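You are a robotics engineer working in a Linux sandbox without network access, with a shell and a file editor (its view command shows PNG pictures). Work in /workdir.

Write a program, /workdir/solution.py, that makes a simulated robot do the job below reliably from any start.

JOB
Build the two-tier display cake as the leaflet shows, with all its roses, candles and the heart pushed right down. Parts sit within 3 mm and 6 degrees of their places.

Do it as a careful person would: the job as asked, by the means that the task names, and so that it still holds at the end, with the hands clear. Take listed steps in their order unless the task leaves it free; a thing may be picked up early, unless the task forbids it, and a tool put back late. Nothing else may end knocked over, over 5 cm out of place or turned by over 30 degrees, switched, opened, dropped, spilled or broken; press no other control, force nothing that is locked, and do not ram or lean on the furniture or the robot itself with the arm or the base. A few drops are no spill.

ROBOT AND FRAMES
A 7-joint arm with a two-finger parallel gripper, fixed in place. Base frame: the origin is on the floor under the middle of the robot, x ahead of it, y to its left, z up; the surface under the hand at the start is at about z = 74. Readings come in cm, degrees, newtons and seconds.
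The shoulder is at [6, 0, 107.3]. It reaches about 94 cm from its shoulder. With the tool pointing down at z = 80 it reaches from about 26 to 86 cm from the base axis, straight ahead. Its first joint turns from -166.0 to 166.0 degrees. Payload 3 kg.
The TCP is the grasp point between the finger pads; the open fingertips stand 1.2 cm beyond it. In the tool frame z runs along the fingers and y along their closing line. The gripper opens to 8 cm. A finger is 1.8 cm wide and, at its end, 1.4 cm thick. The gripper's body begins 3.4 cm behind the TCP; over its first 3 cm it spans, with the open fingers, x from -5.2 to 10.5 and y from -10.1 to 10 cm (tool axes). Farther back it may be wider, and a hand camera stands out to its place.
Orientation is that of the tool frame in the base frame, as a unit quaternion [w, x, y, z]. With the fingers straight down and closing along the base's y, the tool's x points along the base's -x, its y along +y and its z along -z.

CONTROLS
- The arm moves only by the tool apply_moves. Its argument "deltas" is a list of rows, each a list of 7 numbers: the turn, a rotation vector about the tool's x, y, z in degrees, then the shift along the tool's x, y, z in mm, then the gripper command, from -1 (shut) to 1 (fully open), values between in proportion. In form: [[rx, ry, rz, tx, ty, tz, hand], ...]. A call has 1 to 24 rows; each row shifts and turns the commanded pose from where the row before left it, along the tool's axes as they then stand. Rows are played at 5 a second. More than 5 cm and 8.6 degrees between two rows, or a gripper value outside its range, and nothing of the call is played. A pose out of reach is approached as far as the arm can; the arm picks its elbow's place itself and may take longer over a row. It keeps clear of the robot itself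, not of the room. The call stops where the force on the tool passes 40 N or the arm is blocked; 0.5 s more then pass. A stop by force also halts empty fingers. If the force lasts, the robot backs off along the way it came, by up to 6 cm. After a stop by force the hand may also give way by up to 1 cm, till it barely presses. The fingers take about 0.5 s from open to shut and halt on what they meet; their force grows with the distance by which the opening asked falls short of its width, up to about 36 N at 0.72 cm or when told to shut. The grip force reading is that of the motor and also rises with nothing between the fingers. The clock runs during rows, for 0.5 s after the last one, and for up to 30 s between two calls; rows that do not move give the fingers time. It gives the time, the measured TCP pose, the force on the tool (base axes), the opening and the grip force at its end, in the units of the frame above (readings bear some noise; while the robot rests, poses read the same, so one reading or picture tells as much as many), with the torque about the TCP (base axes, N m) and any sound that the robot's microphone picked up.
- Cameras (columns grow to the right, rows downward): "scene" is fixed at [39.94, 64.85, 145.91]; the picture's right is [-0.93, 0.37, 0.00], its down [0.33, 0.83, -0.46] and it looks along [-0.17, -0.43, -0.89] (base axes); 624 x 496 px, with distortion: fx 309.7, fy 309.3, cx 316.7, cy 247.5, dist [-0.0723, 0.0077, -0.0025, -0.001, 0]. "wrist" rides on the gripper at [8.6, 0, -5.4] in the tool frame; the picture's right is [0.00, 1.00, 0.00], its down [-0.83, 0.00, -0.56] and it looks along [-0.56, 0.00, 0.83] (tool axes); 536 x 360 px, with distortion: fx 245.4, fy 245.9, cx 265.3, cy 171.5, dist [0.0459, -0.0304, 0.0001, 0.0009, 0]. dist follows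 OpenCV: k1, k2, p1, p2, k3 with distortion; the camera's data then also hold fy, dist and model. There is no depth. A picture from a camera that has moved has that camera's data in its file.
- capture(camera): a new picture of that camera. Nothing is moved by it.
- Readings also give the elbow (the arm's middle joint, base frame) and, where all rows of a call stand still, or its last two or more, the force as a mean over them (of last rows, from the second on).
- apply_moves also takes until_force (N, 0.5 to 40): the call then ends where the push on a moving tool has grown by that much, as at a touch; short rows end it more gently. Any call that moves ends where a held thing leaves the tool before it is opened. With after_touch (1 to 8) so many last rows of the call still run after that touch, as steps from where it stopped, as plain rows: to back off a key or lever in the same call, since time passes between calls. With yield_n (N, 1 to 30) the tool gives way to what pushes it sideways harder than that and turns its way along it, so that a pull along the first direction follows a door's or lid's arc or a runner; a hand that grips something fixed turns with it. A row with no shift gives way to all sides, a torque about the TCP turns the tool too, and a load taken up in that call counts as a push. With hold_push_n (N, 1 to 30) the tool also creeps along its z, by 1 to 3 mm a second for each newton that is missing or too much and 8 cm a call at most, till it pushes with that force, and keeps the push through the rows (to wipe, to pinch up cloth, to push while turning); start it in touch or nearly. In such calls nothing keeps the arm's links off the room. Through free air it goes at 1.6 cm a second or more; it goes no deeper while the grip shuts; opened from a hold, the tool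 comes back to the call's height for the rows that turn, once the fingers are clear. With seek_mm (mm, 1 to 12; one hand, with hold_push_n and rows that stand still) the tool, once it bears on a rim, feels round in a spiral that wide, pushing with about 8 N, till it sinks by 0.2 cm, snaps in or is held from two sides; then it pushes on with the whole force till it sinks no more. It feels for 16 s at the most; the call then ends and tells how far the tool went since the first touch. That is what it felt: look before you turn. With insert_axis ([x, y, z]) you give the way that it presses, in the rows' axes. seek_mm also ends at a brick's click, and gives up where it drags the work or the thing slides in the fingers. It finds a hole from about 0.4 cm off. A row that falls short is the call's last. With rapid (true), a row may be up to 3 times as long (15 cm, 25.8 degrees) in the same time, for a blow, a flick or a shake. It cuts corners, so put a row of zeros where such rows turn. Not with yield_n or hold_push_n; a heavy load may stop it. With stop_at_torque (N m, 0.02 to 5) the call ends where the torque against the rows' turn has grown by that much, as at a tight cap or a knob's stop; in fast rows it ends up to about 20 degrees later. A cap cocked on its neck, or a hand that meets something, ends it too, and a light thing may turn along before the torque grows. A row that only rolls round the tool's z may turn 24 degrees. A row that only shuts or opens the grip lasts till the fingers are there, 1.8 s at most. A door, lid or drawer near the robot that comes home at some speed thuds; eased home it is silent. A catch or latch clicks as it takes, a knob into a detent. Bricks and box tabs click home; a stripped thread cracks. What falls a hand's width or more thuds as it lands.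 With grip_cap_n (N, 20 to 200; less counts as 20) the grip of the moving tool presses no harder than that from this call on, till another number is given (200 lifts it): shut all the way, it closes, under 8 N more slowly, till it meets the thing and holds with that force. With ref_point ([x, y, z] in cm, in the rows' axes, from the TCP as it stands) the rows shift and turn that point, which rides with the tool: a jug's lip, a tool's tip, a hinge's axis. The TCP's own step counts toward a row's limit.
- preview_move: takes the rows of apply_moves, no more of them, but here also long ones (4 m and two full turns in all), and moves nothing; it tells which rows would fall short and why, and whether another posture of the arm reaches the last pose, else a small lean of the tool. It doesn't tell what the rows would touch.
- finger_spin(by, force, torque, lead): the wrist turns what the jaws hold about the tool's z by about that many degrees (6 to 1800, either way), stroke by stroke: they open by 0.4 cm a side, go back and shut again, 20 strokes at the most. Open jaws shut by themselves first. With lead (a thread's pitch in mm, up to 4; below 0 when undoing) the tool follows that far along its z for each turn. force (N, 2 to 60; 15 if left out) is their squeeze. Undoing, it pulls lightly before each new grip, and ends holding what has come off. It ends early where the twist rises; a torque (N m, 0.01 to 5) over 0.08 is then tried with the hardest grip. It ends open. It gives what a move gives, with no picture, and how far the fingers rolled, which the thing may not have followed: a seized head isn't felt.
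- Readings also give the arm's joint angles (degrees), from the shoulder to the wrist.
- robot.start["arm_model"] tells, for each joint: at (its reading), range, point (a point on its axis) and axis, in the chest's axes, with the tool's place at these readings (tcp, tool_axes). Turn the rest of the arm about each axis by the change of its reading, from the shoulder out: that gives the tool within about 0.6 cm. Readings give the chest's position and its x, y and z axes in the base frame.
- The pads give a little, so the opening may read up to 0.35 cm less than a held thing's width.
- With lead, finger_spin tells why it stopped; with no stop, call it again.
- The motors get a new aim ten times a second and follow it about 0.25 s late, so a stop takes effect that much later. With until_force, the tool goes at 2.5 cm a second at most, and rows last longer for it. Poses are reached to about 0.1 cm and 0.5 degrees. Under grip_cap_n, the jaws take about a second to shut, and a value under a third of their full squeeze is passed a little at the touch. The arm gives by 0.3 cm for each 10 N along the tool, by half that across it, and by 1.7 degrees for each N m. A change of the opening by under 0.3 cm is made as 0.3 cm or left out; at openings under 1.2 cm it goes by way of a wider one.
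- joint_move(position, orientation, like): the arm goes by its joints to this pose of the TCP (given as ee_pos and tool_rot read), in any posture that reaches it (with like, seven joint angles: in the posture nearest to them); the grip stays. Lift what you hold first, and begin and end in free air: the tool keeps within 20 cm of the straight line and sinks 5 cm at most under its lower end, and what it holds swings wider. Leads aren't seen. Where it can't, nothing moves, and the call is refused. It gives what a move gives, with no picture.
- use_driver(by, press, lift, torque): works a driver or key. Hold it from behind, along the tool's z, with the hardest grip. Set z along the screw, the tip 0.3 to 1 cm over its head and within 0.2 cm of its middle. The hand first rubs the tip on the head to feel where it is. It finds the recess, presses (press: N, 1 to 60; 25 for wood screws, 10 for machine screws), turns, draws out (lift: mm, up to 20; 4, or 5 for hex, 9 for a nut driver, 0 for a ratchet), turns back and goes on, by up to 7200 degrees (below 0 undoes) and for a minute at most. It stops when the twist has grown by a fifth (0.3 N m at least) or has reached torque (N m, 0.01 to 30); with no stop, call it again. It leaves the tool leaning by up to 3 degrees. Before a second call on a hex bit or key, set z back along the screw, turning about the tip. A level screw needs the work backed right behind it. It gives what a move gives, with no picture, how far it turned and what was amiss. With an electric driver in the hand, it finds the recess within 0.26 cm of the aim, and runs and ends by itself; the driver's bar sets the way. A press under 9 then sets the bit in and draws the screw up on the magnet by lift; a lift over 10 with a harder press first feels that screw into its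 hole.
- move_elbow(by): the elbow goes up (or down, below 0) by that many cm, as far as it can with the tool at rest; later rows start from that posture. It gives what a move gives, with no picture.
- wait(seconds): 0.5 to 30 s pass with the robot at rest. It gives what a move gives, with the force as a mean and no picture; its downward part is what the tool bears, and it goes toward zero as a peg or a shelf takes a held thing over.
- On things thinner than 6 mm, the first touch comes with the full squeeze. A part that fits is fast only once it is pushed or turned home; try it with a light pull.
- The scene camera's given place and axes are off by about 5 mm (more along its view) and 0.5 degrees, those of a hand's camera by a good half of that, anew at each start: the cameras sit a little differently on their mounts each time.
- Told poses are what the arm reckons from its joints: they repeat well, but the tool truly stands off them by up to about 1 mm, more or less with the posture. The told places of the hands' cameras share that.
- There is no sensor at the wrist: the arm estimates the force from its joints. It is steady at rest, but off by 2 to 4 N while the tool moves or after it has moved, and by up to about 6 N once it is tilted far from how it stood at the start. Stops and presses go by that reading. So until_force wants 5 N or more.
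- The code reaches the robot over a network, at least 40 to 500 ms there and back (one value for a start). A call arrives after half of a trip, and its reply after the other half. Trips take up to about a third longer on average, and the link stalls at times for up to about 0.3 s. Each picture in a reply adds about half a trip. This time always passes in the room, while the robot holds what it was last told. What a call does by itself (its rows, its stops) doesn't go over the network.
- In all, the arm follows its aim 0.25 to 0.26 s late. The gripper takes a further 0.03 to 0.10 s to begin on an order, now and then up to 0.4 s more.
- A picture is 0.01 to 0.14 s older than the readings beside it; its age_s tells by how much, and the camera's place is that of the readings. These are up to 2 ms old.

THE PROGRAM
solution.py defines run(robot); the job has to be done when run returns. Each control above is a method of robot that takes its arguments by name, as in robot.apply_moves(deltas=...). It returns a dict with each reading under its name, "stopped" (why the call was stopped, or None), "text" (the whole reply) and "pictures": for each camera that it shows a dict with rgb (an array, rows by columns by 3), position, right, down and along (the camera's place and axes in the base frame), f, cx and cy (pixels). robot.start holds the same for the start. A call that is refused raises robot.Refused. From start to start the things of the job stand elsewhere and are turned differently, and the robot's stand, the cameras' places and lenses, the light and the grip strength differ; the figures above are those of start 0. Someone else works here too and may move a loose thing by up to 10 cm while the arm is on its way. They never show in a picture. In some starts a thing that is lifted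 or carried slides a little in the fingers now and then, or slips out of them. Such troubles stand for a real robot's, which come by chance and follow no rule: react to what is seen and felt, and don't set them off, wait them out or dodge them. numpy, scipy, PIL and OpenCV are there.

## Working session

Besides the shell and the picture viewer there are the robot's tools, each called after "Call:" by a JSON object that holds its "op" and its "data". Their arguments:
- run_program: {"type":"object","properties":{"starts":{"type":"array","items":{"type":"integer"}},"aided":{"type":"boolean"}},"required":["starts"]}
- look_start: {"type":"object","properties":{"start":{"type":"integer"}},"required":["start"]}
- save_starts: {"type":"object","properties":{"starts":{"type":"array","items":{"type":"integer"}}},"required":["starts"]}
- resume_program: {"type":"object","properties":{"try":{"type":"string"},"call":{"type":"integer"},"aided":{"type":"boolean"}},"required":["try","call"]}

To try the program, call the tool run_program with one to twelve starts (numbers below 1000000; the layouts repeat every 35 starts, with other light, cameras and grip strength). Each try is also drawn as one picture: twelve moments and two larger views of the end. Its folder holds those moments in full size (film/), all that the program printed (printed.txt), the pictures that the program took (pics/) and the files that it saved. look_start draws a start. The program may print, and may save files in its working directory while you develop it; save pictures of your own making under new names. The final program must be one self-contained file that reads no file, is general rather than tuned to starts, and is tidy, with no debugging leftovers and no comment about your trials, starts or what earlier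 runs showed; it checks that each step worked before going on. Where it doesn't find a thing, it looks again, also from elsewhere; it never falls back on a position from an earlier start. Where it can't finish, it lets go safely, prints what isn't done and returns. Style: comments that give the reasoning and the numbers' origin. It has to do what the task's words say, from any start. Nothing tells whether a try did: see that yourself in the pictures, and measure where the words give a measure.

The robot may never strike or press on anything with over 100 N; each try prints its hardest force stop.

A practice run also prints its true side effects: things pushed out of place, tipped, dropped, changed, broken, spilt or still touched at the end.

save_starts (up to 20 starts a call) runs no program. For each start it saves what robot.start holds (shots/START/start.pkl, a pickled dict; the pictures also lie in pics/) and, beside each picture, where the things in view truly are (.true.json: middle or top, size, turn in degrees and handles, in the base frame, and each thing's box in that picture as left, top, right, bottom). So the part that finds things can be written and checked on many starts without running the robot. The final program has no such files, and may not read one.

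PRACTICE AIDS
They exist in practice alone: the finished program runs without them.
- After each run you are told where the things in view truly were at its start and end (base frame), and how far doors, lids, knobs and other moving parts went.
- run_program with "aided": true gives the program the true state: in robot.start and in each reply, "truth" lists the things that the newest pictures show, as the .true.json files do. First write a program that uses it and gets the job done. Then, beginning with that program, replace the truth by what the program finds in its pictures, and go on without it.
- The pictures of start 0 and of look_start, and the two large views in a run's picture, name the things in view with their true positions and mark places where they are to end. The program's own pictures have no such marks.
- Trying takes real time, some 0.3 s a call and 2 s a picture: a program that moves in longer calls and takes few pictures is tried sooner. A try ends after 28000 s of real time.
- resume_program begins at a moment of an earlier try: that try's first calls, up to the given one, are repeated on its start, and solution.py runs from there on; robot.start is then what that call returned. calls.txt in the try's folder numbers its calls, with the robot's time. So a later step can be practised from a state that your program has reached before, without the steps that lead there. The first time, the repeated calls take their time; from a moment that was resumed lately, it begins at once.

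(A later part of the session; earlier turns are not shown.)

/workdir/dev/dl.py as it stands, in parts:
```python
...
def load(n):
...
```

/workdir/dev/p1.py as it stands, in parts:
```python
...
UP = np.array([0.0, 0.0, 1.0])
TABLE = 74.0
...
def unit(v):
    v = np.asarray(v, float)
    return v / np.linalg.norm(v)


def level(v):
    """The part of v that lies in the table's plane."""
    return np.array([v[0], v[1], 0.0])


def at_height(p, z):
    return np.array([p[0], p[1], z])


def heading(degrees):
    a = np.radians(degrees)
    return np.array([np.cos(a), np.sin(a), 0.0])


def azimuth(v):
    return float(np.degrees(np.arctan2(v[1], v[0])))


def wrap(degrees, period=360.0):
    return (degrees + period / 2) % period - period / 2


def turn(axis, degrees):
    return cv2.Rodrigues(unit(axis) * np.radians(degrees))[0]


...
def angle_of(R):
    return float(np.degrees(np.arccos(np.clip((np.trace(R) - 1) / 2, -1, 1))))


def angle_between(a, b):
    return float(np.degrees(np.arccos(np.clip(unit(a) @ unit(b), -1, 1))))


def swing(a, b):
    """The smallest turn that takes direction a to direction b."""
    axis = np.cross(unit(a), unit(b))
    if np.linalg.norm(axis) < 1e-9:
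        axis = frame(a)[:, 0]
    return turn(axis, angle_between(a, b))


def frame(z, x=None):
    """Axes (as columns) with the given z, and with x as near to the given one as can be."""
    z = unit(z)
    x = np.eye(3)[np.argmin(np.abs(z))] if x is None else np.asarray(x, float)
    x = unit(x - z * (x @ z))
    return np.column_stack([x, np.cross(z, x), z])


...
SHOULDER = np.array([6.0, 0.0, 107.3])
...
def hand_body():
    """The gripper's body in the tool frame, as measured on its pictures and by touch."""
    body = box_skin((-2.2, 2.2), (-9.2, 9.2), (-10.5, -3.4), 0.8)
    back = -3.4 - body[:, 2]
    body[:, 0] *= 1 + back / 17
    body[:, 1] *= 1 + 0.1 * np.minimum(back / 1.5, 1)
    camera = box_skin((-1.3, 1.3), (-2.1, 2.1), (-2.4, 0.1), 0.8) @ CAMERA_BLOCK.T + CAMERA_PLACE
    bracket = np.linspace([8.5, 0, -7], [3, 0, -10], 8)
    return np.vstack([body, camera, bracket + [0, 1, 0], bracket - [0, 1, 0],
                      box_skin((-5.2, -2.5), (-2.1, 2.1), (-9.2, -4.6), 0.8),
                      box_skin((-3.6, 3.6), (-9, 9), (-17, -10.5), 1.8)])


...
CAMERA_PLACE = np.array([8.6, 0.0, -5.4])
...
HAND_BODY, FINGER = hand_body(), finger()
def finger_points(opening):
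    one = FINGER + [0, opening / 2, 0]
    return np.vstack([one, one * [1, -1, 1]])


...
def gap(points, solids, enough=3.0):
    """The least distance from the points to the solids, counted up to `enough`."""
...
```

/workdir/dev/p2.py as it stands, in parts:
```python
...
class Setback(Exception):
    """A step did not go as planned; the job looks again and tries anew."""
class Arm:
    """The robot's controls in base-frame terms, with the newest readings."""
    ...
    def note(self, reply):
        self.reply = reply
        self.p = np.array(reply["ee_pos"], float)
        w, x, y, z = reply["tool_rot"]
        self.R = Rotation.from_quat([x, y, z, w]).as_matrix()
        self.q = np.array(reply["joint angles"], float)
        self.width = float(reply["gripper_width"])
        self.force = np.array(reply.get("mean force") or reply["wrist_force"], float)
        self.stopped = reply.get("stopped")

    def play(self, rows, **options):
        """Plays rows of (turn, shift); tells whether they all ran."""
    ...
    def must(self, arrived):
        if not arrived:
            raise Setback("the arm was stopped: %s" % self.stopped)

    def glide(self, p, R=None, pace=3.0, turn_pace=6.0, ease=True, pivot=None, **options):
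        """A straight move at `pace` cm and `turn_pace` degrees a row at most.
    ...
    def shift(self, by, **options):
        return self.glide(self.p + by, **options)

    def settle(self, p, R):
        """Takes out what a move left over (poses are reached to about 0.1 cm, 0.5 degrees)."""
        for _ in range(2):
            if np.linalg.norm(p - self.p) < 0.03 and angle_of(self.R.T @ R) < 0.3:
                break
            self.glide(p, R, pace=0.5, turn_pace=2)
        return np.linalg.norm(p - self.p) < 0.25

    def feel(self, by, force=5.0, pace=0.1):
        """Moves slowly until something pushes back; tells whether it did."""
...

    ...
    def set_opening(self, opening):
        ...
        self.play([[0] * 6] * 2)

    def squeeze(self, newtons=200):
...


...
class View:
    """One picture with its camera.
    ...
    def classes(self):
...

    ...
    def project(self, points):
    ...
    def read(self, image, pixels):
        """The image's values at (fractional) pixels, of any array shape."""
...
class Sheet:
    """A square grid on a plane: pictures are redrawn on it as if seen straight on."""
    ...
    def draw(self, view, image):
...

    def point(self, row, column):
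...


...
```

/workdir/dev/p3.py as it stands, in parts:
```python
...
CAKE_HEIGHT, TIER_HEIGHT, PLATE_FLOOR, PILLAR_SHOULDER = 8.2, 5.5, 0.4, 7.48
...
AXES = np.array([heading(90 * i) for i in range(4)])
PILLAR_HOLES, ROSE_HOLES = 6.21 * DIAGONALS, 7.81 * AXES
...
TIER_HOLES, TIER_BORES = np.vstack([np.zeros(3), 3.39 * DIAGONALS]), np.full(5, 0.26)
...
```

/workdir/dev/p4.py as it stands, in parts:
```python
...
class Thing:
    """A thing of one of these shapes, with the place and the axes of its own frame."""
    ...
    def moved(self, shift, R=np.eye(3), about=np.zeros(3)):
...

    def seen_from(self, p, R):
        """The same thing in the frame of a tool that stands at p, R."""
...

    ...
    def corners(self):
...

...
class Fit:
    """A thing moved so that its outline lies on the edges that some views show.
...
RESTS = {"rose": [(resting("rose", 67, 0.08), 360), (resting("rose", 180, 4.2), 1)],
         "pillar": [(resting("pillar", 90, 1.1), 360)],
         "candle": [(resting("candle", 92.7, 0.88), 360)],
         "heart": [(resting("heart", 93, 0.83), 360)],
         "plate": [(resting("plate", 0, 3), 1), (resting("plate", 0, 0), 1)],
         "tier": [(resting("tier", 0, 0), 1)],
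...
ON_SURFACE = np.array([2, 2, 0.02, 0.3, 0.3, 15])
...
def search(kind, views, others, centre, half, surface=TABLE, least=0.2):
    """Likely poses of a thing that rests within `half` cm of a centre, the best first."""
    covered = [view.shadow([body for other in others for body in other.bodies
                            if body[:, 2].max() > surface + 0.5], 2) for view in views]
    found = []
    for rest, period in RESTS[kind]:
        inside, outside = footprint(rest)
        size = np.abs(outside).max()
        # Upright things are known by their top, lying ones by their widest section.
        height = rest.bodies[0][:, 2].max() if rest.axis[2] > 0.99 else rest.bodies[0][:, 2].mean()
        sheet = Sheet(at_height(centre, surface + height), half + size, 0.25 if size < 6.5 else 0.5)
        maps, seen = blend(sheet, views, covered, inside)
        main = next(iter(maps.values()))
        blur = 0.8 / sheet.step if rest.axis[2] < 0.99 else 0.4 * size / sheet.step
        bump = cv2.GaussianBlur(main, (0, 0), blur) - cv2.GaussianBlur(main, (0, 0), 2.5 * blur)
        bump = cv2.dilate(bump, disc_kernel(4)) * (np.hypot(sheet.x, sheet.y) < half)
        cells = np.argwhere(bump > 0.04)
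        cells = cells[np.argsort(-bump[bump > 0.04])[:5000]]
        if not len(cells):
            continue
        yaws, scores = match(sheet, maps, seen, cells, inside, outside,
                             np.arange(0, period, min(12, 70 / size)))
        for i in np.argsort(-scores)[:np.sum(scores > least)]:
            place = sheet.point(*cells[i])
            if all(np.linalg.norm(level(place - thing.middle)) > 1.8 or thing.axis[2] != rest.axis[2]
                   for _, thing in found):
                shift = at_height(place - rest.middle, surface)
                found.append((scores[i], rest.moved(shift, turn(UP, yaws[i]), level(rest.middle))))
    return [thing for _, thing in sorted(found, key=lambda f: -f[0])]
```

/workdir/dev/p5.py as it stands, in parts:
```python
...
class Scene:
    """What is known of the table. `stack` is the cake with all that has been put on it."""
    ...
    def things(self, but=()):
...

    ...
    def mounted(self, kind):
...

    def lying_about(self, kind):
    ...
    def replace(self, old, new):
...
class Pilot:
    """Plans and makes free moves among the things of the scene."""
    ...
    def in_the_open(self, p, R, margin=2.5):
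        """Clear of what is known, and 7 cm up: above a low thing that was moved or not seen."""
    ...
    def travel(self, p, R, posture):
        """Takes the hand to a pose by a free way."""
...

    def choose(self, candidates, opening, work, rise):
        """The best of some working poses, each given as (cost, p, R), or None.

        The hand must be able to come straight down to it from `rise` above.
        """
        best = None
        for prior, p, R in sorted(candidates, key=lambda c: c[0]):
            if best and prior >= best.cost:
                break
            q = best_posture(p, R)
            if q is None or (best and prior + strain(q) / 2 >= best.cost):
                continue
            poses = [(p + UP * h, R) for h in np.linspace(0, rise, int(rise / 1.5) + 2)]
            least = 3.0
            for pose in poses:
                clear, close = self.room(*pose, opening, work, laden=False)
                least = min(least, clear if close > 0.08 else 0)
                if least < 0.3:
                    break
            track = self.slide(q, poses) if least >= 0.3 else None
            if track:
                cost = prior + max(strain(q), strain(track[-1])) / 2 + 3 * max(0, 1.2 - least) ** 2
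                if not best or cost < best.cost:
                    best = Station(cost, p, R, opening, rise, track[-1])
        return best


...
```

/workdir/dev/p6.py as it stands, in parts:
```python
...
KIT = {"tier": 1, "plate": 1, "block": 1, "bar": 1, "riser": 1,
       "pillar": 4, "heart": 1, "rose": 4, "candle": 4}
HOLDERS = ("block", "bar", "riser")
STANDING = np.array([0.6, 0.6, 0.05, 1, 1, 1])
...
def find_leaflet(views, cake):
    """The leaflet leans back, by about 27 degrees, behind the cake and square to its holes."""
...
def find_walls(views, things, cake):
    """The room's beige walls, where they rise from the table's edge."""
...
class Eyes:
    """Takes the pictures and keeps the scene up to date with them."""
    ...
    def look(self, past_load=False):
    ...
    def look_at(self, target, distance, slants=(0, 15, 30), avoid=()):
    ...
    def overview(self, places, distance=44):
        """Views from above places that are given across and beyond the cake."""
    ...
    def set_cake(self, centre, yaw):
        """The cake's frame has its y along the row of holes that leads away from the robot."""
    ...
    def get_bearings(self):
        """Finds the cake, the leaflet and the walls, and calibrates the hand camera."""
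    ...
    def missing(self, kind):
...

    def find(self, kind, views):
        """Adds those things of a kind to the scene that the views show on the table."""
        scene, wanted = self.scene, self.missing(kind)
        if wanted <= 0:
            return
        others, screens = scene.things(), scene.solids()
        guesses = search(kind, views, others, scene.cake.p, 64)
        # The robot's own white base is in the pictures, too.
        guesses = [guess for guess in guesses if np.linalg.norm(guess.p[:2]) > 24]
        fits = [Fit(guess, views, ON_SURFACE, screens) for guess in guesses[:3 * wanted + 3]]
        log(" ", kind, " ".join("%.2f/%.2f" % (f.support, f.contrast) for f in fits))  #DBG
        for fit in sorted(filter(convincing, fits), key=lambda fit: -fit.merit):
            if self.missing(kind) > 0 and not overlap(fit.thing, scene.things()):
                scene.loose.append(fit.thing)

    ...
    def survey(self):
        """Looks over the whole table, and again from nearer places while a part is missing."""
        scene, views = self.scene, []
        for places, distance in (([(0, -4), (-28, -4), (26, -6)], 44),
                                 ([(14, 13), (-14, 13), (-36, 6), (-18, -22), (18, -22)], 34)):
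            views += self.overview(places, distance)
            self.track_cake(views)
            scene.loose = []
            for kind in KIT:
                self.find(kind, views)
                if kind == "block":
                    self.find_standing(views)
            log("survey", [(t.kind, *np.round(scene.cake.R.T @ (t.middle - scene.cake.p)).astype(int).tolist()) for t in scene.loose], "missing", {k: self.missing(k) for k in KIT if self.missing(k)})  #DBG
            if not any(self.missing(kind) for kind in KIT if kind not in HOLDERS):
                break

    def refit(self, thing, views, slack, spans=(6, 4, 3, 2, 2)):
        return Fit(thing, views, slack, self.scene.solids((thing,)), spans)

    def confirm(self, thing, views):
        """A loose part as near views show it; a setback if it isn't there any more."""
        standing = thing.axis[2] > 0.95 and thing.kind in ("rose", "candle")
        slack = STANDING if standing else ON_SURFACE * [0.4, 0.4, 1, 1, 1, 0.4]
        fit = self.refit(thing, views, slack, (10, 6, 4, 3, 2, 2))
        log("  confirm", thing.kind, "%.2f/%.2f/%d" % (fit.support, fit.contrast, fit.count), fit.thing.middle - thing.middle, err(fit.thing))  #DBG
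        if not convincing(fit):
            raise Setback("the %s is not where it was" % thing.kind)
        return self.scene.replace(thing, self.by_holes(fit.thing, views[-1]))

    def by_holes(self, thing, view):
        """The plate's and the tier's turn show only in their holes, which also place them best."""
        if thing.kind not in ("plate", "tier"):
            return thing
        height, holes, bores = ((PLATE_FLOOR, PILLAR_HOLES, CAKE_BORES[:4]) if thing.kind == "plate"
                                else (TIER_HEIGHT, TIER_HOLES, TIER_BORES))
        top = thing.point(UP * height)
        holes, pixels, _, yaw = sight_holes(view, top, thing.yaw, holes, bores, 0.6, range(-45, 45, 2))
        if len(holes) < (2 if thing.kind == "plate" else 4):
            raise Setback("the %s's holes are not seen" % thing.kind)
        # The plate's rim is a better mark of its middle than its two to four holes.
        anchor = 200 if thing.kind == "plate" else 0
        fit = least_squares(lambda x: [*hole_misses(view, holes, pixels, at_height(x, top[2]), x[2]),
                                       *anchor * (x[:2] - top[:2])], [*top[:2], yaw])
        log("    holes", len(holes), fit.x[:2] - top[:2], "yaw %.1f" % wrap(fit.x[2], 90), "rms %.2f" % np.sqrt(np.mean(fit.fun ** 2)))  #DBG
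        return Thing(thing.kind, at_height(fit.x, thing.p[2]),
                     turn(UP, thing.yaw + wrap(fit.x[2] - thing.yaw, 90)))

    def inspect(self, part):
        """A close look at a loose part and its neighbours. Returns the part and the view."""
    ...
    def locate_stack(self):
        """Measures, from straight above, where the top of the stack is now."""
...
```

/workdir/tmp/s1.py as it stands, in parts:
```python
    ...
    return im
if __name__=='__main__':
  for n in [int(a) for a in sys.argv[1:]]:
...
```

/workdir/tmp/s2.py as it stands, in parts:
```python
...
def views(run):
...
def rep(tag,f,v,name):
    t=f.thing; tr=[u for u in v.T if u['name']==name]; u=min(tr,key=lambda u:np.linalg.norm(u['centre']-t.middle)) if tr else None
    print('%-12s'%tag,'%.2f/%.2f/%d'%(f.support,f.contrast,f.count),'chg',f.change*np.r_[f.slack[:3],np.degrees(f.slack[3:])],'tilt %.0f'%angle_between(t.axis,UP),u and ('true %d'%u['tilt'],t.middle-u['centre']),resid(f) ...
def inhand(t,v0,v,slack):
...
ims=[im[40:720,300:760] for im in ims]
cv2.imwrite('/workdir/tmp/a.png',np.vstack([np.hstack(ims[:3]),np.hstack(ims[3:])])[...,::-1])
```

```bash
cd /workdir/dev; python3 - <<'E'
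s=open('p6.py').read()
s=s.replace('''        return Thing(thing.kind, at_height(fit.x, thing.p[2]),
                     turn(UP, thing.yaw + wrap(fit.x[2] - thing.yaw, 90)))
''','''        return thing.moved(at_height(fit.x, top[2]) - top, turn(UP, wrap(fit.x[2] - thing.yaw, 90)), top)
''')
open('p6.py','w').write(s)
s=open('p5.py').read()
s=s.replace('''    def choose(self, candidates, opening, work, rise):
        """The best of some working poses, each given as (cost, p, R), or None.

        The hand must be able to come straight down to it from `rise` above.
        """''','''    def choose(self, candidates, opening, work, rise, snug=0.08):
        """The best of some working poses, each given as (cost, p, R), or None.

        The hand must be able to come straight down to it from `rise` above, its fingers
        keeping `snug` cm from their work.
        """''').replace("clear if close > 0.08 else 0","clear if close > snug else 0")
open('p5.py','w').write(s)
E
cat > p7.py <<'E'


# --------------------------------------------------------------------------------------
# Ways to hold the parts
# --------------------------------------------------------------------------------------

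PAD = np.array([0.0, 0.0, 0.35])  # the middle of the finger pads, in the tool's frame

# opening: of the fingers before and after; widths: what the opening reads with the part held;
# squeeze: newtons; depth: from the mouth of its hole (or the top of pegs or ring) to its seat;
# spin: the turn after which it fits again.
Handling = namedtuple("Handling", "opening widths squeeze depth spin")
HANDLING = {"rose": Handling(3.6, (1.8, 2.8), 25, 2.4, 10),
            "pillar": Handling(3.2, (1.35, 2.3), 200, 2.45, 10),
            "plate": Handling(2.0, (0.12, 0.6), 200, 0.9, 90),
            "tier": Handling(5.56, (4.4, 5.45), 20, 0.8, 90),
            "heart": Handling(2.4, (0.22, 0.75), 200, 2.4, 180),
            "candle": Handling(2.3, (0.8, 1.35), 25, 2.55, 10)}
# For the spiked parts: how far from the tip the pads sit, and the angles between the fingers
# and the spike, the handiest first. Parts that lie are taken aslant and stood up by the wrist.
SPIKED = {"rose": [(3.5, 0)] + [(3.85, lean) for lean in (14, 28, 42, 56)],
          "pillar": [(5.0, 50), (5.0, 42), (5.1, 57), (5.35, 64), (5.35, 72), (5.0, 34)],
          "heart": [(4.7, 55), (4.6, 47), (4.8, 63), (4.9, 72)],
          "candle": [(6.85, lean) for lean in (0, 12, 24, 36, 48, 60)]}


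def pose_for(goal, held):
    """Where the tool must be for a thing, given in the tool's frame, to be at `goal`."""
    R = goal.R @ held.R.T
    return goal.p - R @ held.p, R


def spiked_grips(part, height, lean, side):
    """Tool poses round a spiked part, with the fingers closing about level across it."""
    grips, axis = [], part.axis
    surface = max(TABLE, part.corners[:, 2].min() - 0.05)
    fingers = finger_points(HANDLING[part.kind].opening)
    for around in range(0, 360, 9):
        out = frame(axis, UP if abs(axis[2]) < 0.95 else None) @ heading(around)
        y, z = side * np.cross(axis, out), turn(np.cross(axis, out), lean) @ -axis
        if abs(y[2]) > 0.33 or z[2] > -0.45:
            continue
        R = np.column_stack([np.cross(y, z), y, z])
        p = part.point(UP * height) - R @ PAD
        # Over the table the hand rises until its fingertips are free; the pads reach 0.85 down.
        way = unit(UP - y * y[2])
        lift = max(0, surface + 0.14 - (fingers @ R[2] + p[2]).min()) / way[2]
        if lift < 0.85:
            grips.append((lift + 8 * abs(y[2]), p + way * lift, R))
    return grips


def plate_grips(plate):
    """The plate is pinched by the wall of its ring (radius 5.33), between two holes."""
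    grips = []
    for out in AXES @ plate.R.T:
        for side in (1, -1):
            for lean in (0, 14, -14, 28, -28, 40, -40):
                R = turn(out, lean) @ frame(-plate.axis, side * np.cross(out, plate.axis))
                p = plate.point(UP * PLATE_FLOOR) + 5.33 * out
                grips.append((abs(lean) / 14, p + UP * (0.15 - (FINGER @ R[2]).min()), R))
    return grips


def tier_grips(tier):
    """The tier, 10 cm across, is too wide for the hand: it is pinched from hole to side.

    The corner of one fingertip sits in the mouth of the centre hole; the other finger closes
    on the side wall, 21 degrees down from there. It holds where it meets the wall in line
    with the holes' pattern or halfway between.
    """
    grips = []
    for around in range(0, 360, 45):
        for side in (1, -1):
            out = tier.R @ heading(around + 3 * side)
            y = side * turn(np.cross(tier.axis, out), 21) @ out
            square = frame(y, -tier.axis)[:, 0]
            for lean in (44, 38, 51):
                z = turn(y, lean) @ square
                R = np.column_stack([np.cross(y, z), y, z])
                corner = [-0.85, -side * HANDLING["tier"].opening / 2, 1.15]
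                grips.append((abs(lean - 44) / 7, tier.point(UP * TIER_HEIGHT) - R @ corner, R))
    return grips


def centred(held):
    """A spiked part as the closing fingers leave it: its axis midway between the pads."""
    pivot = held.p + held.axis * ((PAD - held.p) @ held.axis)
    return held.moved(-pivot * [0, 1, 0], swing(held.axis, held.axis * [1, 0, 1]), pivot)


# --------------------------------------------------------------------------------------
# The job
# --------------------------------------------------------------------------------------

LEAFLET_ORDER = ("rose", "pillar", "plate", "tier", "heart", "candle")


class Job:
    def __init__(self, robot):
        self.arm, self.scene = Arm(robot), Scene()
        self.pilot = Pilot(self.arm, self.scene)
        self.eyes = Eyes(self.arm, self.pilot, self.scene)
        self.troubles = (Setback, robot.Refused)

    # ---- where things go ----------------------------------------------------------------

    def seat(self, kind):
        """The place of the next part of a kind. Far holes come first, while they are free."""
        scene, cake = self.scene, self.scene.cake
        if kind == "plate":
            height = CAKE_HEIGHT - HANDLING["pillar"].depth + PILLAR_SHOULDER
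            return Thing(kind, cake.point(UP * height), cake.R)
        if kind == "tier":
            return Thing(kind, scene.mounted("plate")[0].point(UP * PLATE_FLOOR), cake.R)
        if kind in ("rose", "pillar"):
            mouths = cake.point((ROSE_HOLES if kind == "rose" else PILLAR_HOLES) + UP * CAKE_HEIGHT)
        else:
            holes = TIER_HOLES[:1] if kind == "heart" else TIER_HOLES[1:]
            mouths = scene.mounted("tier")[0].point(holes + UP * TIER_HEIGHT)
        free = [mouth for mouth in mouths
                if all(np.linalg.norm(level(mouth - part.p)) > 1 for part in scene.mounted(kind))]
        mouth = max(free, key=lambda mouth: (mouth - cake.p) @ cake.R @ [0.3, 1, 0])
        return Thing(kind, mouth - UP * HANDLING[kind].depth, cake.R)

    def placing(self, held):
        """The best station from which a part, held in this way, is put in its place."""
        kind, scene = held.kind, self.scene
        seat, handling = self.seat(kind), HANDLING[kind]
        poses = [(0, *pose_for(Thing(kind, seat.p, seat.R @ turn(UP, spin)), held))
                 for spin in range(0, 360, handling.spin)]
        work = [scene.cake] + scene.mounted("plate") + scene.mounted("tier")
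        return self.pilot.choose(poses, handling.opening, work, handling.depth + 3.5)

    def picking(self, part, grips):
        """The best of some grips on a loose part."""
        work = [part] + [thing for thing in self.scene.things() if thing.kind in HOLDERS + ("cake",)
                         and gap(part.corners, thing.solids) < 0.2]
        # The plate's and the tier's solids are too plain to show where the fingers go in.
        snug = 0.08 if part.kind in SPIKED else -9
        return self.pilot.choose(grips, HANDLING[part.kind].opening, work, 5.0, snug)

    def plan(self, part):
        """The best grip by which a part can be both taken and put in place: (cost, station)."""
        if part.kind in SPIKED:
            styles = [(0.3 * rank, spiked_grips(part, height, lean, side))
                      for rank, (height, lean) in enumerate(SPIKED[part.kind]) for side in (1, -1)]
        else:
            grips = plate_grips(part) if part.kind == "plate" else tier_grips(part)
            styles = [(0, [grip]) for grip in grips]
        picks = [(prior, self.picking(part, grips)) for prior, grips in styles]
        best = (np.inf, None)
        for cost, pick in sorted(((prior + pick.cost, pick) for prior, pick in picks if pick),
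                                 key=lambda option: option[0]):
            place = cost < best[0] and self.placing(part.seen_from(pick.p, pick.R))
            if place and cost + place.cost < best[0]:
                best = (cost + place.cost, pick)
        return best

    def plan_move(self, part):
        """Any grip at all on a part that has to be laid somewhere else first."""
        if part.kind not in SPIKED:
            return np.inf, None
        height = SPIKED[part.kind][0][0]
        grips = [(cost + abs(lean - 90) / 60, p, R) for lean in range(30, 160, 12)
                 for side in (1, -1) for cost, p, R in spiked_grips(part, height, lean, side)]
        pick = self.picking(part, grips)
        return (pick.cost, pick) if pick else (np.inf, None)

    # ---- taking -------------------------------------------------------------------------

    def holding(self):
        low, high = HANDLING[self.scene.held.kind].widths
        return low < self.arm.width < high

    def fetch(self, kind):
        """Takes a part of a kind; one that lies awkwardly is laid down anew instead."""
        parts = self.scene.lying_about(kind)
        if not parts:
            raise Setback("no %s is to be seen" % kind)
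        costs = [min(self.plan(part)[0], 50) for part in parts]
        if min(costs) > AWKWARD:
            costs = [min(cost, AWKWARD + self.plan_move(part)[0]) for cost, part in zip(costs, parts)]
        log("fetch", kind, np.array(costs))  #DBG
        part, view = self.eyes.inspect(parts[int(np.argmin(costs))])
        if kind not in SPIKED:
            self.eyes.locate_stack()
        cost, pick = self.plan(part)
        if cost > AWKWARD:
            other_cost, other = self.plan_move(part)
            if AWKWARD + other_cost < cost:
                log("  re-lay %.1f %.1f" % (cost, other_cost))  #DBG
                self.pick(part, other, view)
                return self.set_down()
        if not pick:
            raise Setback("the hand can't get at the %s" % kind)
        self.pick(part, pick, view)

    def pick(self, part, station, earlier_view):
        arm, scene, kind = self.arm, self.scene, part.kind
        held = part.seen_from(station.p, station.R)
        log("  pick cost %.1f lean %.0f tilt %.0f camz %.2f" % (station.cost, angle_between(held.axis, -UP), angle_between(station.R[:, 2], -UP), station.R[2, 0]))  #DBG
        arm.set_opening(station.opening)
        self.pilot.travel(station.p + UP * station.rise, station.R, station.posture)
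        # A last look, from the posture of the grasp: someone may have moved the part.
        seen = self.eyes.confirm(part, [self.eyes.look()], by_holes=kind == "tier")
        if np.linalg.norm(seen.middle - part.middle) > 0.8:
            raise Setback("the %s has moved" % kind)
        part = seen
        p, R = pose_for(part, held)
        arm.must(arm.glide(p + UP, R, pace=0.5, until_force=10))
        arm.settle(p + UP, R)
        if kind == "tier":
            # Aimed 0.3 too deep, the fingertip bears on the hole's mouth with about 8 N.
            arm.glide(p - 0.3 * UP, R, pace=0.15)
            arm.opening = 4.0
            arm.play([[0] * 6] * 6, grip_cap_n=HANDLING[kind].squeeze)
        else:
            if arm.feel(p - arm.p - UP * (0.6 if kind == "plate" else 0), pace=0.15):
                if arm.p[2] > p[2] + 0.4:
                    raise Setback("the fingers met something above the %s" % kind)
                arm.shift(0.2 * UP, pace=0.2)
            arm.squeeze(HANDLING[kind].squeeze)
        held = part.seen_from(arm.p, arm.R)
        scene.held = centred(held) if kind in SPIKED else held
        log("  grip w %.2f" % arm.width, arm.p - p, arm.force)  #DBG
        if not self.holding():
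            scene.held = None
            arm.set_opening(station.opening)
            raise Setback("the fingers missed the %s" % kind)
        scene.loose.remove(part)
        arm.must(arm.shift(0.7 * UP, pace=0.1 if kind == "tier" else 0.25))
        arm.must(arm.shift((station.rise - 0.7) * UP, pace=1.0))
        if not self.holding():
            raise Setback("the %s slipped out" % kind)
        if kind not in SPIKED:
            self.check_grip(self.eyes.look())

    def check_grip(self, view):
        """Sees how the part sits in the fingers: wide ones sag, and any may slide or turn."""
        arm, scene = self.arm, self.scene
        part = scene.held.moved(arm.p, arm.R)
        pivot = arm.p + arm.R @ PAD
        if part.kind in SPIKED:
            kept = Fit(part, [view], np.array([0.04, 0.04, 0.04, 0.5, 0.5, 0.5]), (), (2, 2), arm.R, pivot)
            fit = max((Fit(part.moved(0, turn(arm.R[:, 1], by), pivot), [view],
                           np.array([0.35, 0.05, 0.35, 1, 8, 1]), (), (10, 6, 4, 3, 2, 2), arm.R, pivot)
                       for by in (0, 12, -12, 26, -26)), key=lambda fit: fit.support)
            # One picture tells depth less well than the grasp did: trust it only for a real slip.
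            seen_to_move = np.abs(view.project(fit.thing.corners) - view.project(part.corners)).max()
            slipped = fit.support > max(0.55, kept.support + 0.1) and seen_to_move > 4
            log("  in hand kept %.2f wide %.2f px %.1f" % (kept.support, fit.support, seen_to_move), "SLIP" * slipped, "tip", arm.R.T @ (fit.thing.p - part.p), "ang %.1f" % angle_between(fit.thing.axis, part.axis), "| was", err(part, arm.R), "fit", err(fit.thing, arm.R))  #DBG
        else:
            fit = Fit(part, [view], np.array([0.12, 0.08, 0.12, 3, 3, 3]), (), (10, 6, 4, 3, 2, 2), arm.R, pivot)
            slipped = fit.support > 0.5
            log("  in hand %.2f/%d" % (fit.support, fit.count), fit.thing.middle - part.middle, "ang %.1f" % angle_of(fit.thing.R @ part.R.T), "| was", err(part), "fit", err(fit.thing))  #DBG
        if slipped:
            scene.held = fit.thing.seen_from(arm.p, arm.R)
        return slipped

    # ---- putting ------------------------------------------------------------------------

    def let_go(self, part):
        """Opens the fingers and draws them clear: the heart's blade bars the way up."""
        arm = self.arm
        arm.set_opening(HANDLING[part.kind].opening + 0.4 * (part.kind == "tier"))
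        self.scene.held = None
        if part.kind == "heart":
            arm.shift(-3.5 * arm.R[:, 2], pace=0.8)
        else:
            arm.shift(5 * UP, pace=1.0)

    def set_down(self):
        """Lays the held part on a free spot beside the cake, its spike pointing outward."""
        arm, scene = self.arm, self.scene
        held, solids = scene.held, scene.solids()
        rest = RESTS[held.kind][0][0]
        if held.kind in SPIKED:
            leans = [frame(-UP) @ turn([0, 1, 0], by) for by in range(-60, 61, 4)]
        else:
            leans = [swing(held.axis, UP)]
        points = np.vstack([held.corners, finger_points(HANDLING[held.kind].opening)])
        poses = []
        for spot in (scene.cake.p + heading(a) * r for a in range(0, 360, 20) for r in (22, 27)):
            outward = spot - SHOULDER
            free = gap(spot[None] + UP, solids, 11) - np.ptp(held.corners, axis=0).max() / 2
            if free < 2 or not 34 < np.linalg.norm(level(outward)) < 66:
                continue
            for lean in leans:
                askew = abs(angle_between(lean @ held.axis, UP) - angle_between(rest.axis, UP))
                for by in range(-180, 180, 30):
                    R = turn(UP, azimuth(outward) + by - azimuth(-lean @ held.axis)) @ lean
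                    p = at_height(spot - R @ held.middle, TABLE + 0.1 - (points @ R[2]).min())
                    poses.append((askew / 4 + abs(by) / 45 + (11 - free) / 3, p, R))
        station = self.pilot.choose(poses, HANDLING[held.kind].opening, (), 6.0)
        if not station:
            raise Setback("there is no room to lay the %s down" % held.kind)
        self.pilot.travel(station.p + UP * station.rise, station.R, station.posture)
        arm.must(arm.glide(station.p + 1.5 * UP, station.R, pace=1.0))
        if not arm.feel(-2.5 * UP, pace=0.12):
            raise Setback("the table is not felt")
        arm.shift(0.1 * UP, pace=0.1)
        part = held.moved(arm.p, arm.R)
        log("  set down", scene.cake.R.T @ (part.middle - scene.cake.p), "tilt %.0f" % angle_between(part.axis, UP))  #DBG
        self.let_go(part)
        self.eyes.find_again(part)

    def lower(self, seat, offset):
        """Lowers the held part at its seat until it bears; returns how high it then is."""
        arm, depth = self.arm, HANDLING[seat.kind].depth
        p, R = pose_for(seat, self.scene.held)
        above = p + offset + UP * (depth + 0.7)
        arm.must(arm.glide(above, R, pace=0.8))
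        arm.settle(above, R)
        touched = arm.feel(-UP * (depth + 1.7), pace=0.12)
        log("  lowered", offset[:2], touched, "high %.2f" % (arm.p[2] - p[2]), arm.force, "w %.2f" % arm.width)  #DBG
        if not touched or not self.holding():
            raise Setback("the %s finds no seat" % seat.kind)
        return arm.p[2] - p[2]

    def place(self):
        """Puts the held part in its place and checks that it sits there."""
        arm, scene, eyes = self.arm, self.scene, self.eyes
        kind = scene.held.kind
        depth = HANDLING[kind].depth
        if kind in SPIKED:
            eyes.locate_stack()
        for _ in range(2):
            station = self.placing(scene.held)
            if not station:
                return self.set_down()
            self.pilot.travel(station.p + UP * station.rise, station.R, station.posture)
            if not self.holding():
                raise Setback("the %s slipped out" % kind)
            before = scene.held
            self.check_grip(eyes.look())
            if angle_between(before.axis, scene.held.axis) < 5:
                break
        log("  place cost %.1f" % station.cost)  #DBG
        seat = Thing(kind, self.seat(kind).p, station.R @ before.R)
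        # Misses are tried along the camera's line of sight first: it judges that way worst.
        ahead = unit(level(arm.R @ (scene.held.p - CAMERA_PLACE)))
        aside = np.cross(UP, ahead)
        step = 0.3 if kind in SPIKED else 0.18
        for a, b in ((0, 0), (1, 0), (-1, 0), (0, 1), (0, -1), (2, 0), (-2, 0),
                     (1, 1), (-1, 1), (1, -1), (-1, -1)):
            high = self.lower(seat, step * (a * ahead + b * aside))
            if high < 0.5 * depth:
                break
            arm.shift(0.7 * UP, pace=0.35)
        else:
            raise Setback("the %s does not go in" % kind)
        self.let_go(seat)
        scene.stack.append(seat)
        self.check_seat(seat)

    def check_seat(self, seat):
        """Looks whether a part that was let go stands in its place, right down."""
        scene, eyes = self.scene, self.eyes
        slack = np.array([0.06, 0.06, 0.4, 1.5, 1.5, 3] if seat.kind in SPIKED
                         else [0.3, 0.3, 0.4, 3, 3, 0.1])
        view = eyes.look()
        fit = eyes.refit(seat, [view], slack)
        log("  seated %.2f/%.2f/%d" % (fit.support, fit.contrast, fit.count), fit.thing.middle - seat.middle, "tilt %.1f" % angle_between(fit.thing.axis, UP), "| seat", err(seat))  #DBG
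        if seat.kind == "tier":
            top = seat.point(UP * TIER_HEIGHT)
            scene.replace(seat, eyes.by_holes(seat, eyes.look_at(top, 17)))

    # ---- the whole ----------------------------------------------------------------------

    def recover(self, trouble):
        """Backs off after a setback, and looks anew at whatever may have changed."""
        arm, scene = self.arm, self.scene
        print("Trying again: %s." % trouble)
        log("SETBACK", trouble)  #DBG
        if scene.held and not self.holding():
            scene.held = None
        if not scene.held:
            arm.set_opening(min(arm.width + 0.5, 8))
        if not self.pilot.in_the_open(arm.p, arm.R):
            arm.shift(4 * UP, pace=0.5, until_force=15)
        self.surveyed = bool(scene.held)

    def build(self):
        scene = self.scene
        self.calibrated = self.surveyed = False
        for kind in LEAFLET_ORDER:
            for _ in range(2 * KIT[kind] + 8):
                if len(scene.mounted(kind)) == KIT[kind]:
                    break
                try:
                    if not self.calibrated:
                        self.eyes.get_bearings()
                        self.calibrated = True
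                    if not self.surveyed:
                        self.eyes.survey()
                        self.surveyed = True
                    if not scene.held:
                        self.fetch(kind)
                    if scene.held:
                        self.place()
                except self.troubles as trouble:
                    self.recover(trouble)
            if len(scene.mounted(kind)) < KIT[kind]:
                return

    def finish(self):
        """Lets go of what is still held, takes the hand clear and tells what isn't done."""
        scene = self.scene
        try:
            if scene.held:
                self.set_down()
            self.eyes.overview([(0, -15)])
        except self.troubles as trouble:
            print("The hand could not be put away: %s." % trouble)
        undone = ["%d of %d %s" % (KIT[kind] - len(scene.mounted(kind)), KIT[kind], kind)
                  for kind in LEAFLET_ORDER if len(scene.mounted(kind)) < KIT[kind]]
        print("Not in place: %s." % ", ".join(undone) if undone else "The cake is built.")


AWKWARD = 9.0


def run(robot):
    job = Job(robot)
    debug(job, robot)  #DBG
    job.build()
    job.finish()
E
python3 - <<'E'
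s=open('p6.py').read()
s=s.replace('''    def confirm(self, thing, views):''','''    def confirm(self, thing, views, by_holes=True):''').replace('''        return self.scene.replace(thing, self.by_holes(fit.thing, views[-1]))
''','''        seen = self.by_holes(fit.thing, views[-1]) if by_holes else fit.thing
        return self.scene.replace(thing, seen)
''').replace('''        slack = STANDING if standing else ON_SURFACE * [0.4, 0.4, 1, 1, 1, 0.4]
''','''        spin = 0.4 if abs(thing.axis[2]) < 0.95 else 0.001
        slack = STANDING if standing else ON_SURFACE * [0.4, 0.4, 1, 1, 1, spin]
''').replace('''    def find(self, kind, views):
''','''    def find(self, kind, views, centre, half):
''').replace("search(kind, views, others, scene.cake.p, 64)","search(kind, views, others, centre, half)").replace("self.find(kind, views)","self.find(kind, views, scene.cake.p, 64)").replace('''    def refit(self, thing''','''    def find_again(self, part):
        """Finds a part that was just laid down: it may have rolled."""
        self.find(part.kind, [self.look_at(at_height(part.middle, TABLE), 24)], part.middle, 12)
        if self.missing(part.kind):
            self.survey()

    def refit(self, thing''')
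open('p6.py','w').write(s)
E
cat > dbg.py <<'E'

import pickle, time
np.set_printoptions(precision=2, suppress=True, linewidth=220)
NM = {'pillar': 'cake pillar', 'heart': 'heart topper', 'rose': 'sugar rose', 'tier': 'top tier', 'plate': 'separator plate', 'candle': 'cake candle', 'cake': 'display cake'}
D = dict(truth=[], n=0, calls=0, job=None, clock=0)
def log(*a):
    with open("log.txt", "a") as f: print("%3d/%3d" % (D["n"] - 1, D["calls"]), *[x for x in a if not (isinstance(x, str) and x == "")], file=f)
def err(t, R=np.eye(3)):
    c = [u for u in D["truth"] if u["name"] == NM.get(t.kind)]
    if not c: return "-"
    m = t.point(UP * {"rose": 2.1, "pillar": 4.15, "candle": 4.35, "heart": 4.75, "tier": 2.75, "plate": 0.6}.get(t.kind, 0))
    u = min(c, key=lambda u: np.linalg.norm(u["centre"] - m)); s = "e%s t%.0f/%d" % (R.T @ (m - u["centre"]), angle_between(t.axis, UP), u["tilt"])
    if t.kind in ("plate", "tier"): s += " y%.1f" % wrap(t.yaw - u["yaw"], 90)
    elif u["tilt"] > 45: s += " y%.1f" % wrap(azimuth(-t.axis) - 90 - u["yaw"])
    elif t.kind == "heart": s += " y%.1f" % wrap(t.yaw - u["yaw"], 180)
    return s
def keep(eyes, picture, view):
    a, s = eyes.arm, eyes.scene; pack = lambda g: [(t.kind, t.p, t.R) for t in g]
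    with open("views.pkl", "ab") as f:
        pickle.dump(dict(pic=dict(picture), p=a.p, R=a.R, q=a.q, w=a.width, mount=eyes.mount, gains=eyes.gains, truth=D["truth"], call=D["calls"], walls=[w.__dict__ for w in s.walls],
                         fixtures=pack(s.fixtures), stack=pack(s.stack), loose=pack(s.loose), held=pack([s.held] if s.held else [])), f)
    D["n"] += 1
class Spy:
    def __init__(s, robot): s.r = robot
    def __getattr__(s, name):
        f = getattr(s.r, name)
        if name in ("start", "Refused"): return f
        def g(**k):
            D["calls"] += 1; r = f(**k)
            if name == "capture": D["truth"] = r.get("truth", [])
            t = [l for l in r.get("text", "").split("\n") if "sound" in l or "heard" in l or "thud" in l]
            if t or (r.get("stopped") and "until_force" not in k): log("    !", name, r.get("stopped"), t)
            return r
        return g
def debug(job, robot): job.arm.robot = Spy(robot); D["job"] = job
E
cat > build.sh <<'E'
cd /workdir/dev
if [ "$1" = final ]; then cat p1.py p2.py p3.py p4.py p5.py p6.py p7.py | grep -v '#DBG' > ../solution.py
else cat p1.py p2.py p3.py p4.py p5.py p6.py p7.py dbg.py $1 > ../solution.py; fi
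python3 -m py_compile ../solution.py && wc -l ../solution.py
E
bash build.sh
cat > ../tmp/off.py <<'E'
exec(open('/workdir/solution.py').read()); exec(open('/workdir/dev/dl.py').read())
def log(*a):
    if VERB: print(*a)
VERB=len(sys.argv)>2
class RB:
    start=dict(ee_pos=[40,26,111.5],tool_rot=[0,0,1,0],gripper_width=8,wrist_force=[0,0,0]); start['joint angles']=[37,-22,0,135,0,67,37]; Refused=KeyError
def offline(n):
    Dn=load(n); V=[v for nm,v in Dn['V'] if nm[:2]=='o_']; job=Job(RB); sc=job.scene; ey=job.eyes; t0=time.time()
    ey.set_cake(Dn['C'],Dn['yaw']); lf=find_leaflet(V[:1],sc.cake); sc.fixtures=[lf]
    import json; from PIL import Image
    pk=pickle.load(open('/workdir/shots/%d/start.pkl'%n,'rb')); fixed=View(pk['pictures']['scene'])
    sc.walls=find_walls(V[:1]+[fixed],sc.things(),sc.cake); c=sc.cake
    print(n,'leaf',c.R.T@(lf.p-c.p),'%.1f %.1f'%(angle_between(lf.axis,UP),wrap(lf.yaw-c.yaw)),'walls',[(c.R.T@(w.centre-50*w.axes[:,0]-c.p))[:2] for w in sc.walls])
    it=iter([V,[]]); ey.overview=lambda *a: next(it); ey.survey(); D['truth']=Dn['truth']
    print('   missing',{k:ey.missing(k) for k in KIT if ey.missing(k)},'worst',max(np.linalg.norm(eval(err(t).split(' t')[0][1:].replace('[ ','[').replace('  ',' ').replace('  ',' ').replace(' ]',']').replace(' ',','))) for t in sc.loose if t.kind in NM).round(2),'%.1fs'%(time.time()-t0))
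    return job
if __name__=='__main__':
  for n in eval(sys.argv[1]):
    job=offline(n); sc=job.scene; out=[]; t0=time.time()
    for kind in LEAFLET_ORDER:
        o=[]
        while sc.lying_about(kind):
            P=sc.lying_about(kind); C=[job.plan(p) for p in P]; i=int(np.argmin([c[0] for c in C])); s='%.1f'%C[i][0]
            if C[i][0]>AWKWARD: M=[job.plan_move(p)[0] for p in P]; i=int(np.argmin(M)); s+='(m%.1f)'%M[i]
            o.append(s); sc.stack.append(job.seat(kind)); sc.loose.remove(P[i])
        out.append(kind[:4]+' '+' '.join(o))
    print('  ',' | '.join(out),'%.0fs'%(time.time()-t0))
E
cd ..; python3 tmp/off.py "[0]" v 2>&1 | cut -c1-260
```

```text
2012 ../solution.py
0 leaf [ 0.37 20.36  0.02] 27.7 -1.0 walls []
  cake 0.94/0.66/291 [-0.13  0.11 -0.  ]
  tier 0.98/0.57 0.53/0.03 0.09/0.03 0.98/0.57 0.99/0.58 0.99/0.57
  plate 1.00/0.80 0.26/0.10 0.28/0.10 0.26/0.07 0.30/0.06 0.13/0.02
  block 0.97/0.79 0.31/0.25 0.23/0.13 0.23/0.17 0.51/0.25 0.51/0.49
  sites r1.00/0.70 r1.00/0.54 r0.95/0.49 c0.88/0.50 c0.94/0.53 r1.00/0.53 r0.35/0.00 c0.83/0.51 c0.80/0.49
  bar 0.98/0.70 0.74/0.44 0.69/0.43 0.68/0.42 0.61/0.37 0.60/0.31
  riser 0.02/0.04
  pillar 0.95/0.80 0.95/0.80 0.95/0.80 0.95/0.80 0.95/0.80 0.76/0.60 0.57/0.50 0.98/0.69 0.68/0.50 0.68/0.50 0.92/0.60 0.83/0.59 0.83/0.59 0.92/0.60 0.83/0.59
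  heart 0.89/0.51 0.26/0.25 0.26/0.23 0.89/0.51 0.23/0.15 0.35/0.17
survey [('tier', -17, 12, 3), ('plate', -31, 6, 4), ('block', 24, -2, 1), ('rose', 31, -4, 3), ('rose', 26, -6, 3), ('rose', 19, -4, 3), ('candle', 24, -2, 5), ('rose', 21, -9, 3), ('candle', 28, 1, 5), ('candle', 21, 3, 5), ('candle', 17, 1, 5), ('bar', -25, 
   missing {'riser': 1} worst 0.16 4.9s
   rose 0.0 0.3 0.3 0.9 | pill 1.3 1.7 1.3 1.0 | plat 0.0 | tier 0.4 | hear 2.1 | cand 0.2 0.2 0.3 0.3 37s
```

```bash
cd /workdir; sed -i 's/> 1.8 or thing.axis\[2\] != rest.axis\[2\]/> 1.8 or abs(thing.axis[2] - rest.axis[2]) > 0.1/' dev/p4.py; bash dev/build.sh; cat > tmp/w.py <<'E'
__name__='x'
exec(open('/workdir/tmp/off.py').read())
ims=[]
for n in (0,1,5,13,22,33):
    Dn=load(n); V=[v for nm,v in Dn['V'] if nm[:2]=='o_']; cake=Thing('cake',at_height(Dn['C'],74),Dn['F'])
    fixed=View(pickle.load(open('/workdir/shots/%d/start.pkl'%n,'rb'))['pictures']['scene'])
    sheet=Sheet(cake.p,85,1.0,cake.R); row=[]
    for v in (fixed,V[1]):
        im,seen=sheet.draw(v,v.rgb); b=sheet.draw(v,v.classes['beige'])[0]*seen
        row+=[(im*seen[...,None])[::-1],np.repeat(b[::-1,:,None]*255,3,2)]
        m=seen&(sheet.x<-66)&(np.abs(sheet.y)<30)
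        if m.any(): c=np.median(im[m],0); print(n,c,np.log((c[0]+4)/(c[1]+4)).round(2),np.log((c[1]+4)/(c[2]+4)).round(2),m.sum())
    ims.append(np.vstack(row))
cv2.imwrite('/workdir/tmp/a.png',np.hstack(ims)[...,::-1])
E
rm -f tmp/a.png; python3 tmp/w.py 1
```

```text
2012 ../solution.py
0 [156.59 149.44 124.69] 0.05 0.18 501
0 [135.25 122.51  99.94] 0.1 0.2 291
1 [141.73 151.19 131.49] -0.06 0.14 1121
1 [128.85 118.1   94.9 ] 0.08 0.21 733
5 [157.09 133.72 103.03] 0.16 0.25 1121
5 [115.25 107.27  84.54] 0.07 0.23 721
13 [142.82 126.67 100.67] 0.12 0.22 1121
22 [154.83 137.95 109.72] 0.11 0.22 201
22 [130.16 123.83 100.95] 0.05 0.2 998
33 [148.04 131.8  101.39] 0.11 0.25 614[ WARN:0@2.403] global loadsave.cpp:1063 imwrite_ Unsupported depth image for selected encoder is fallbacked to CV_8U.
```

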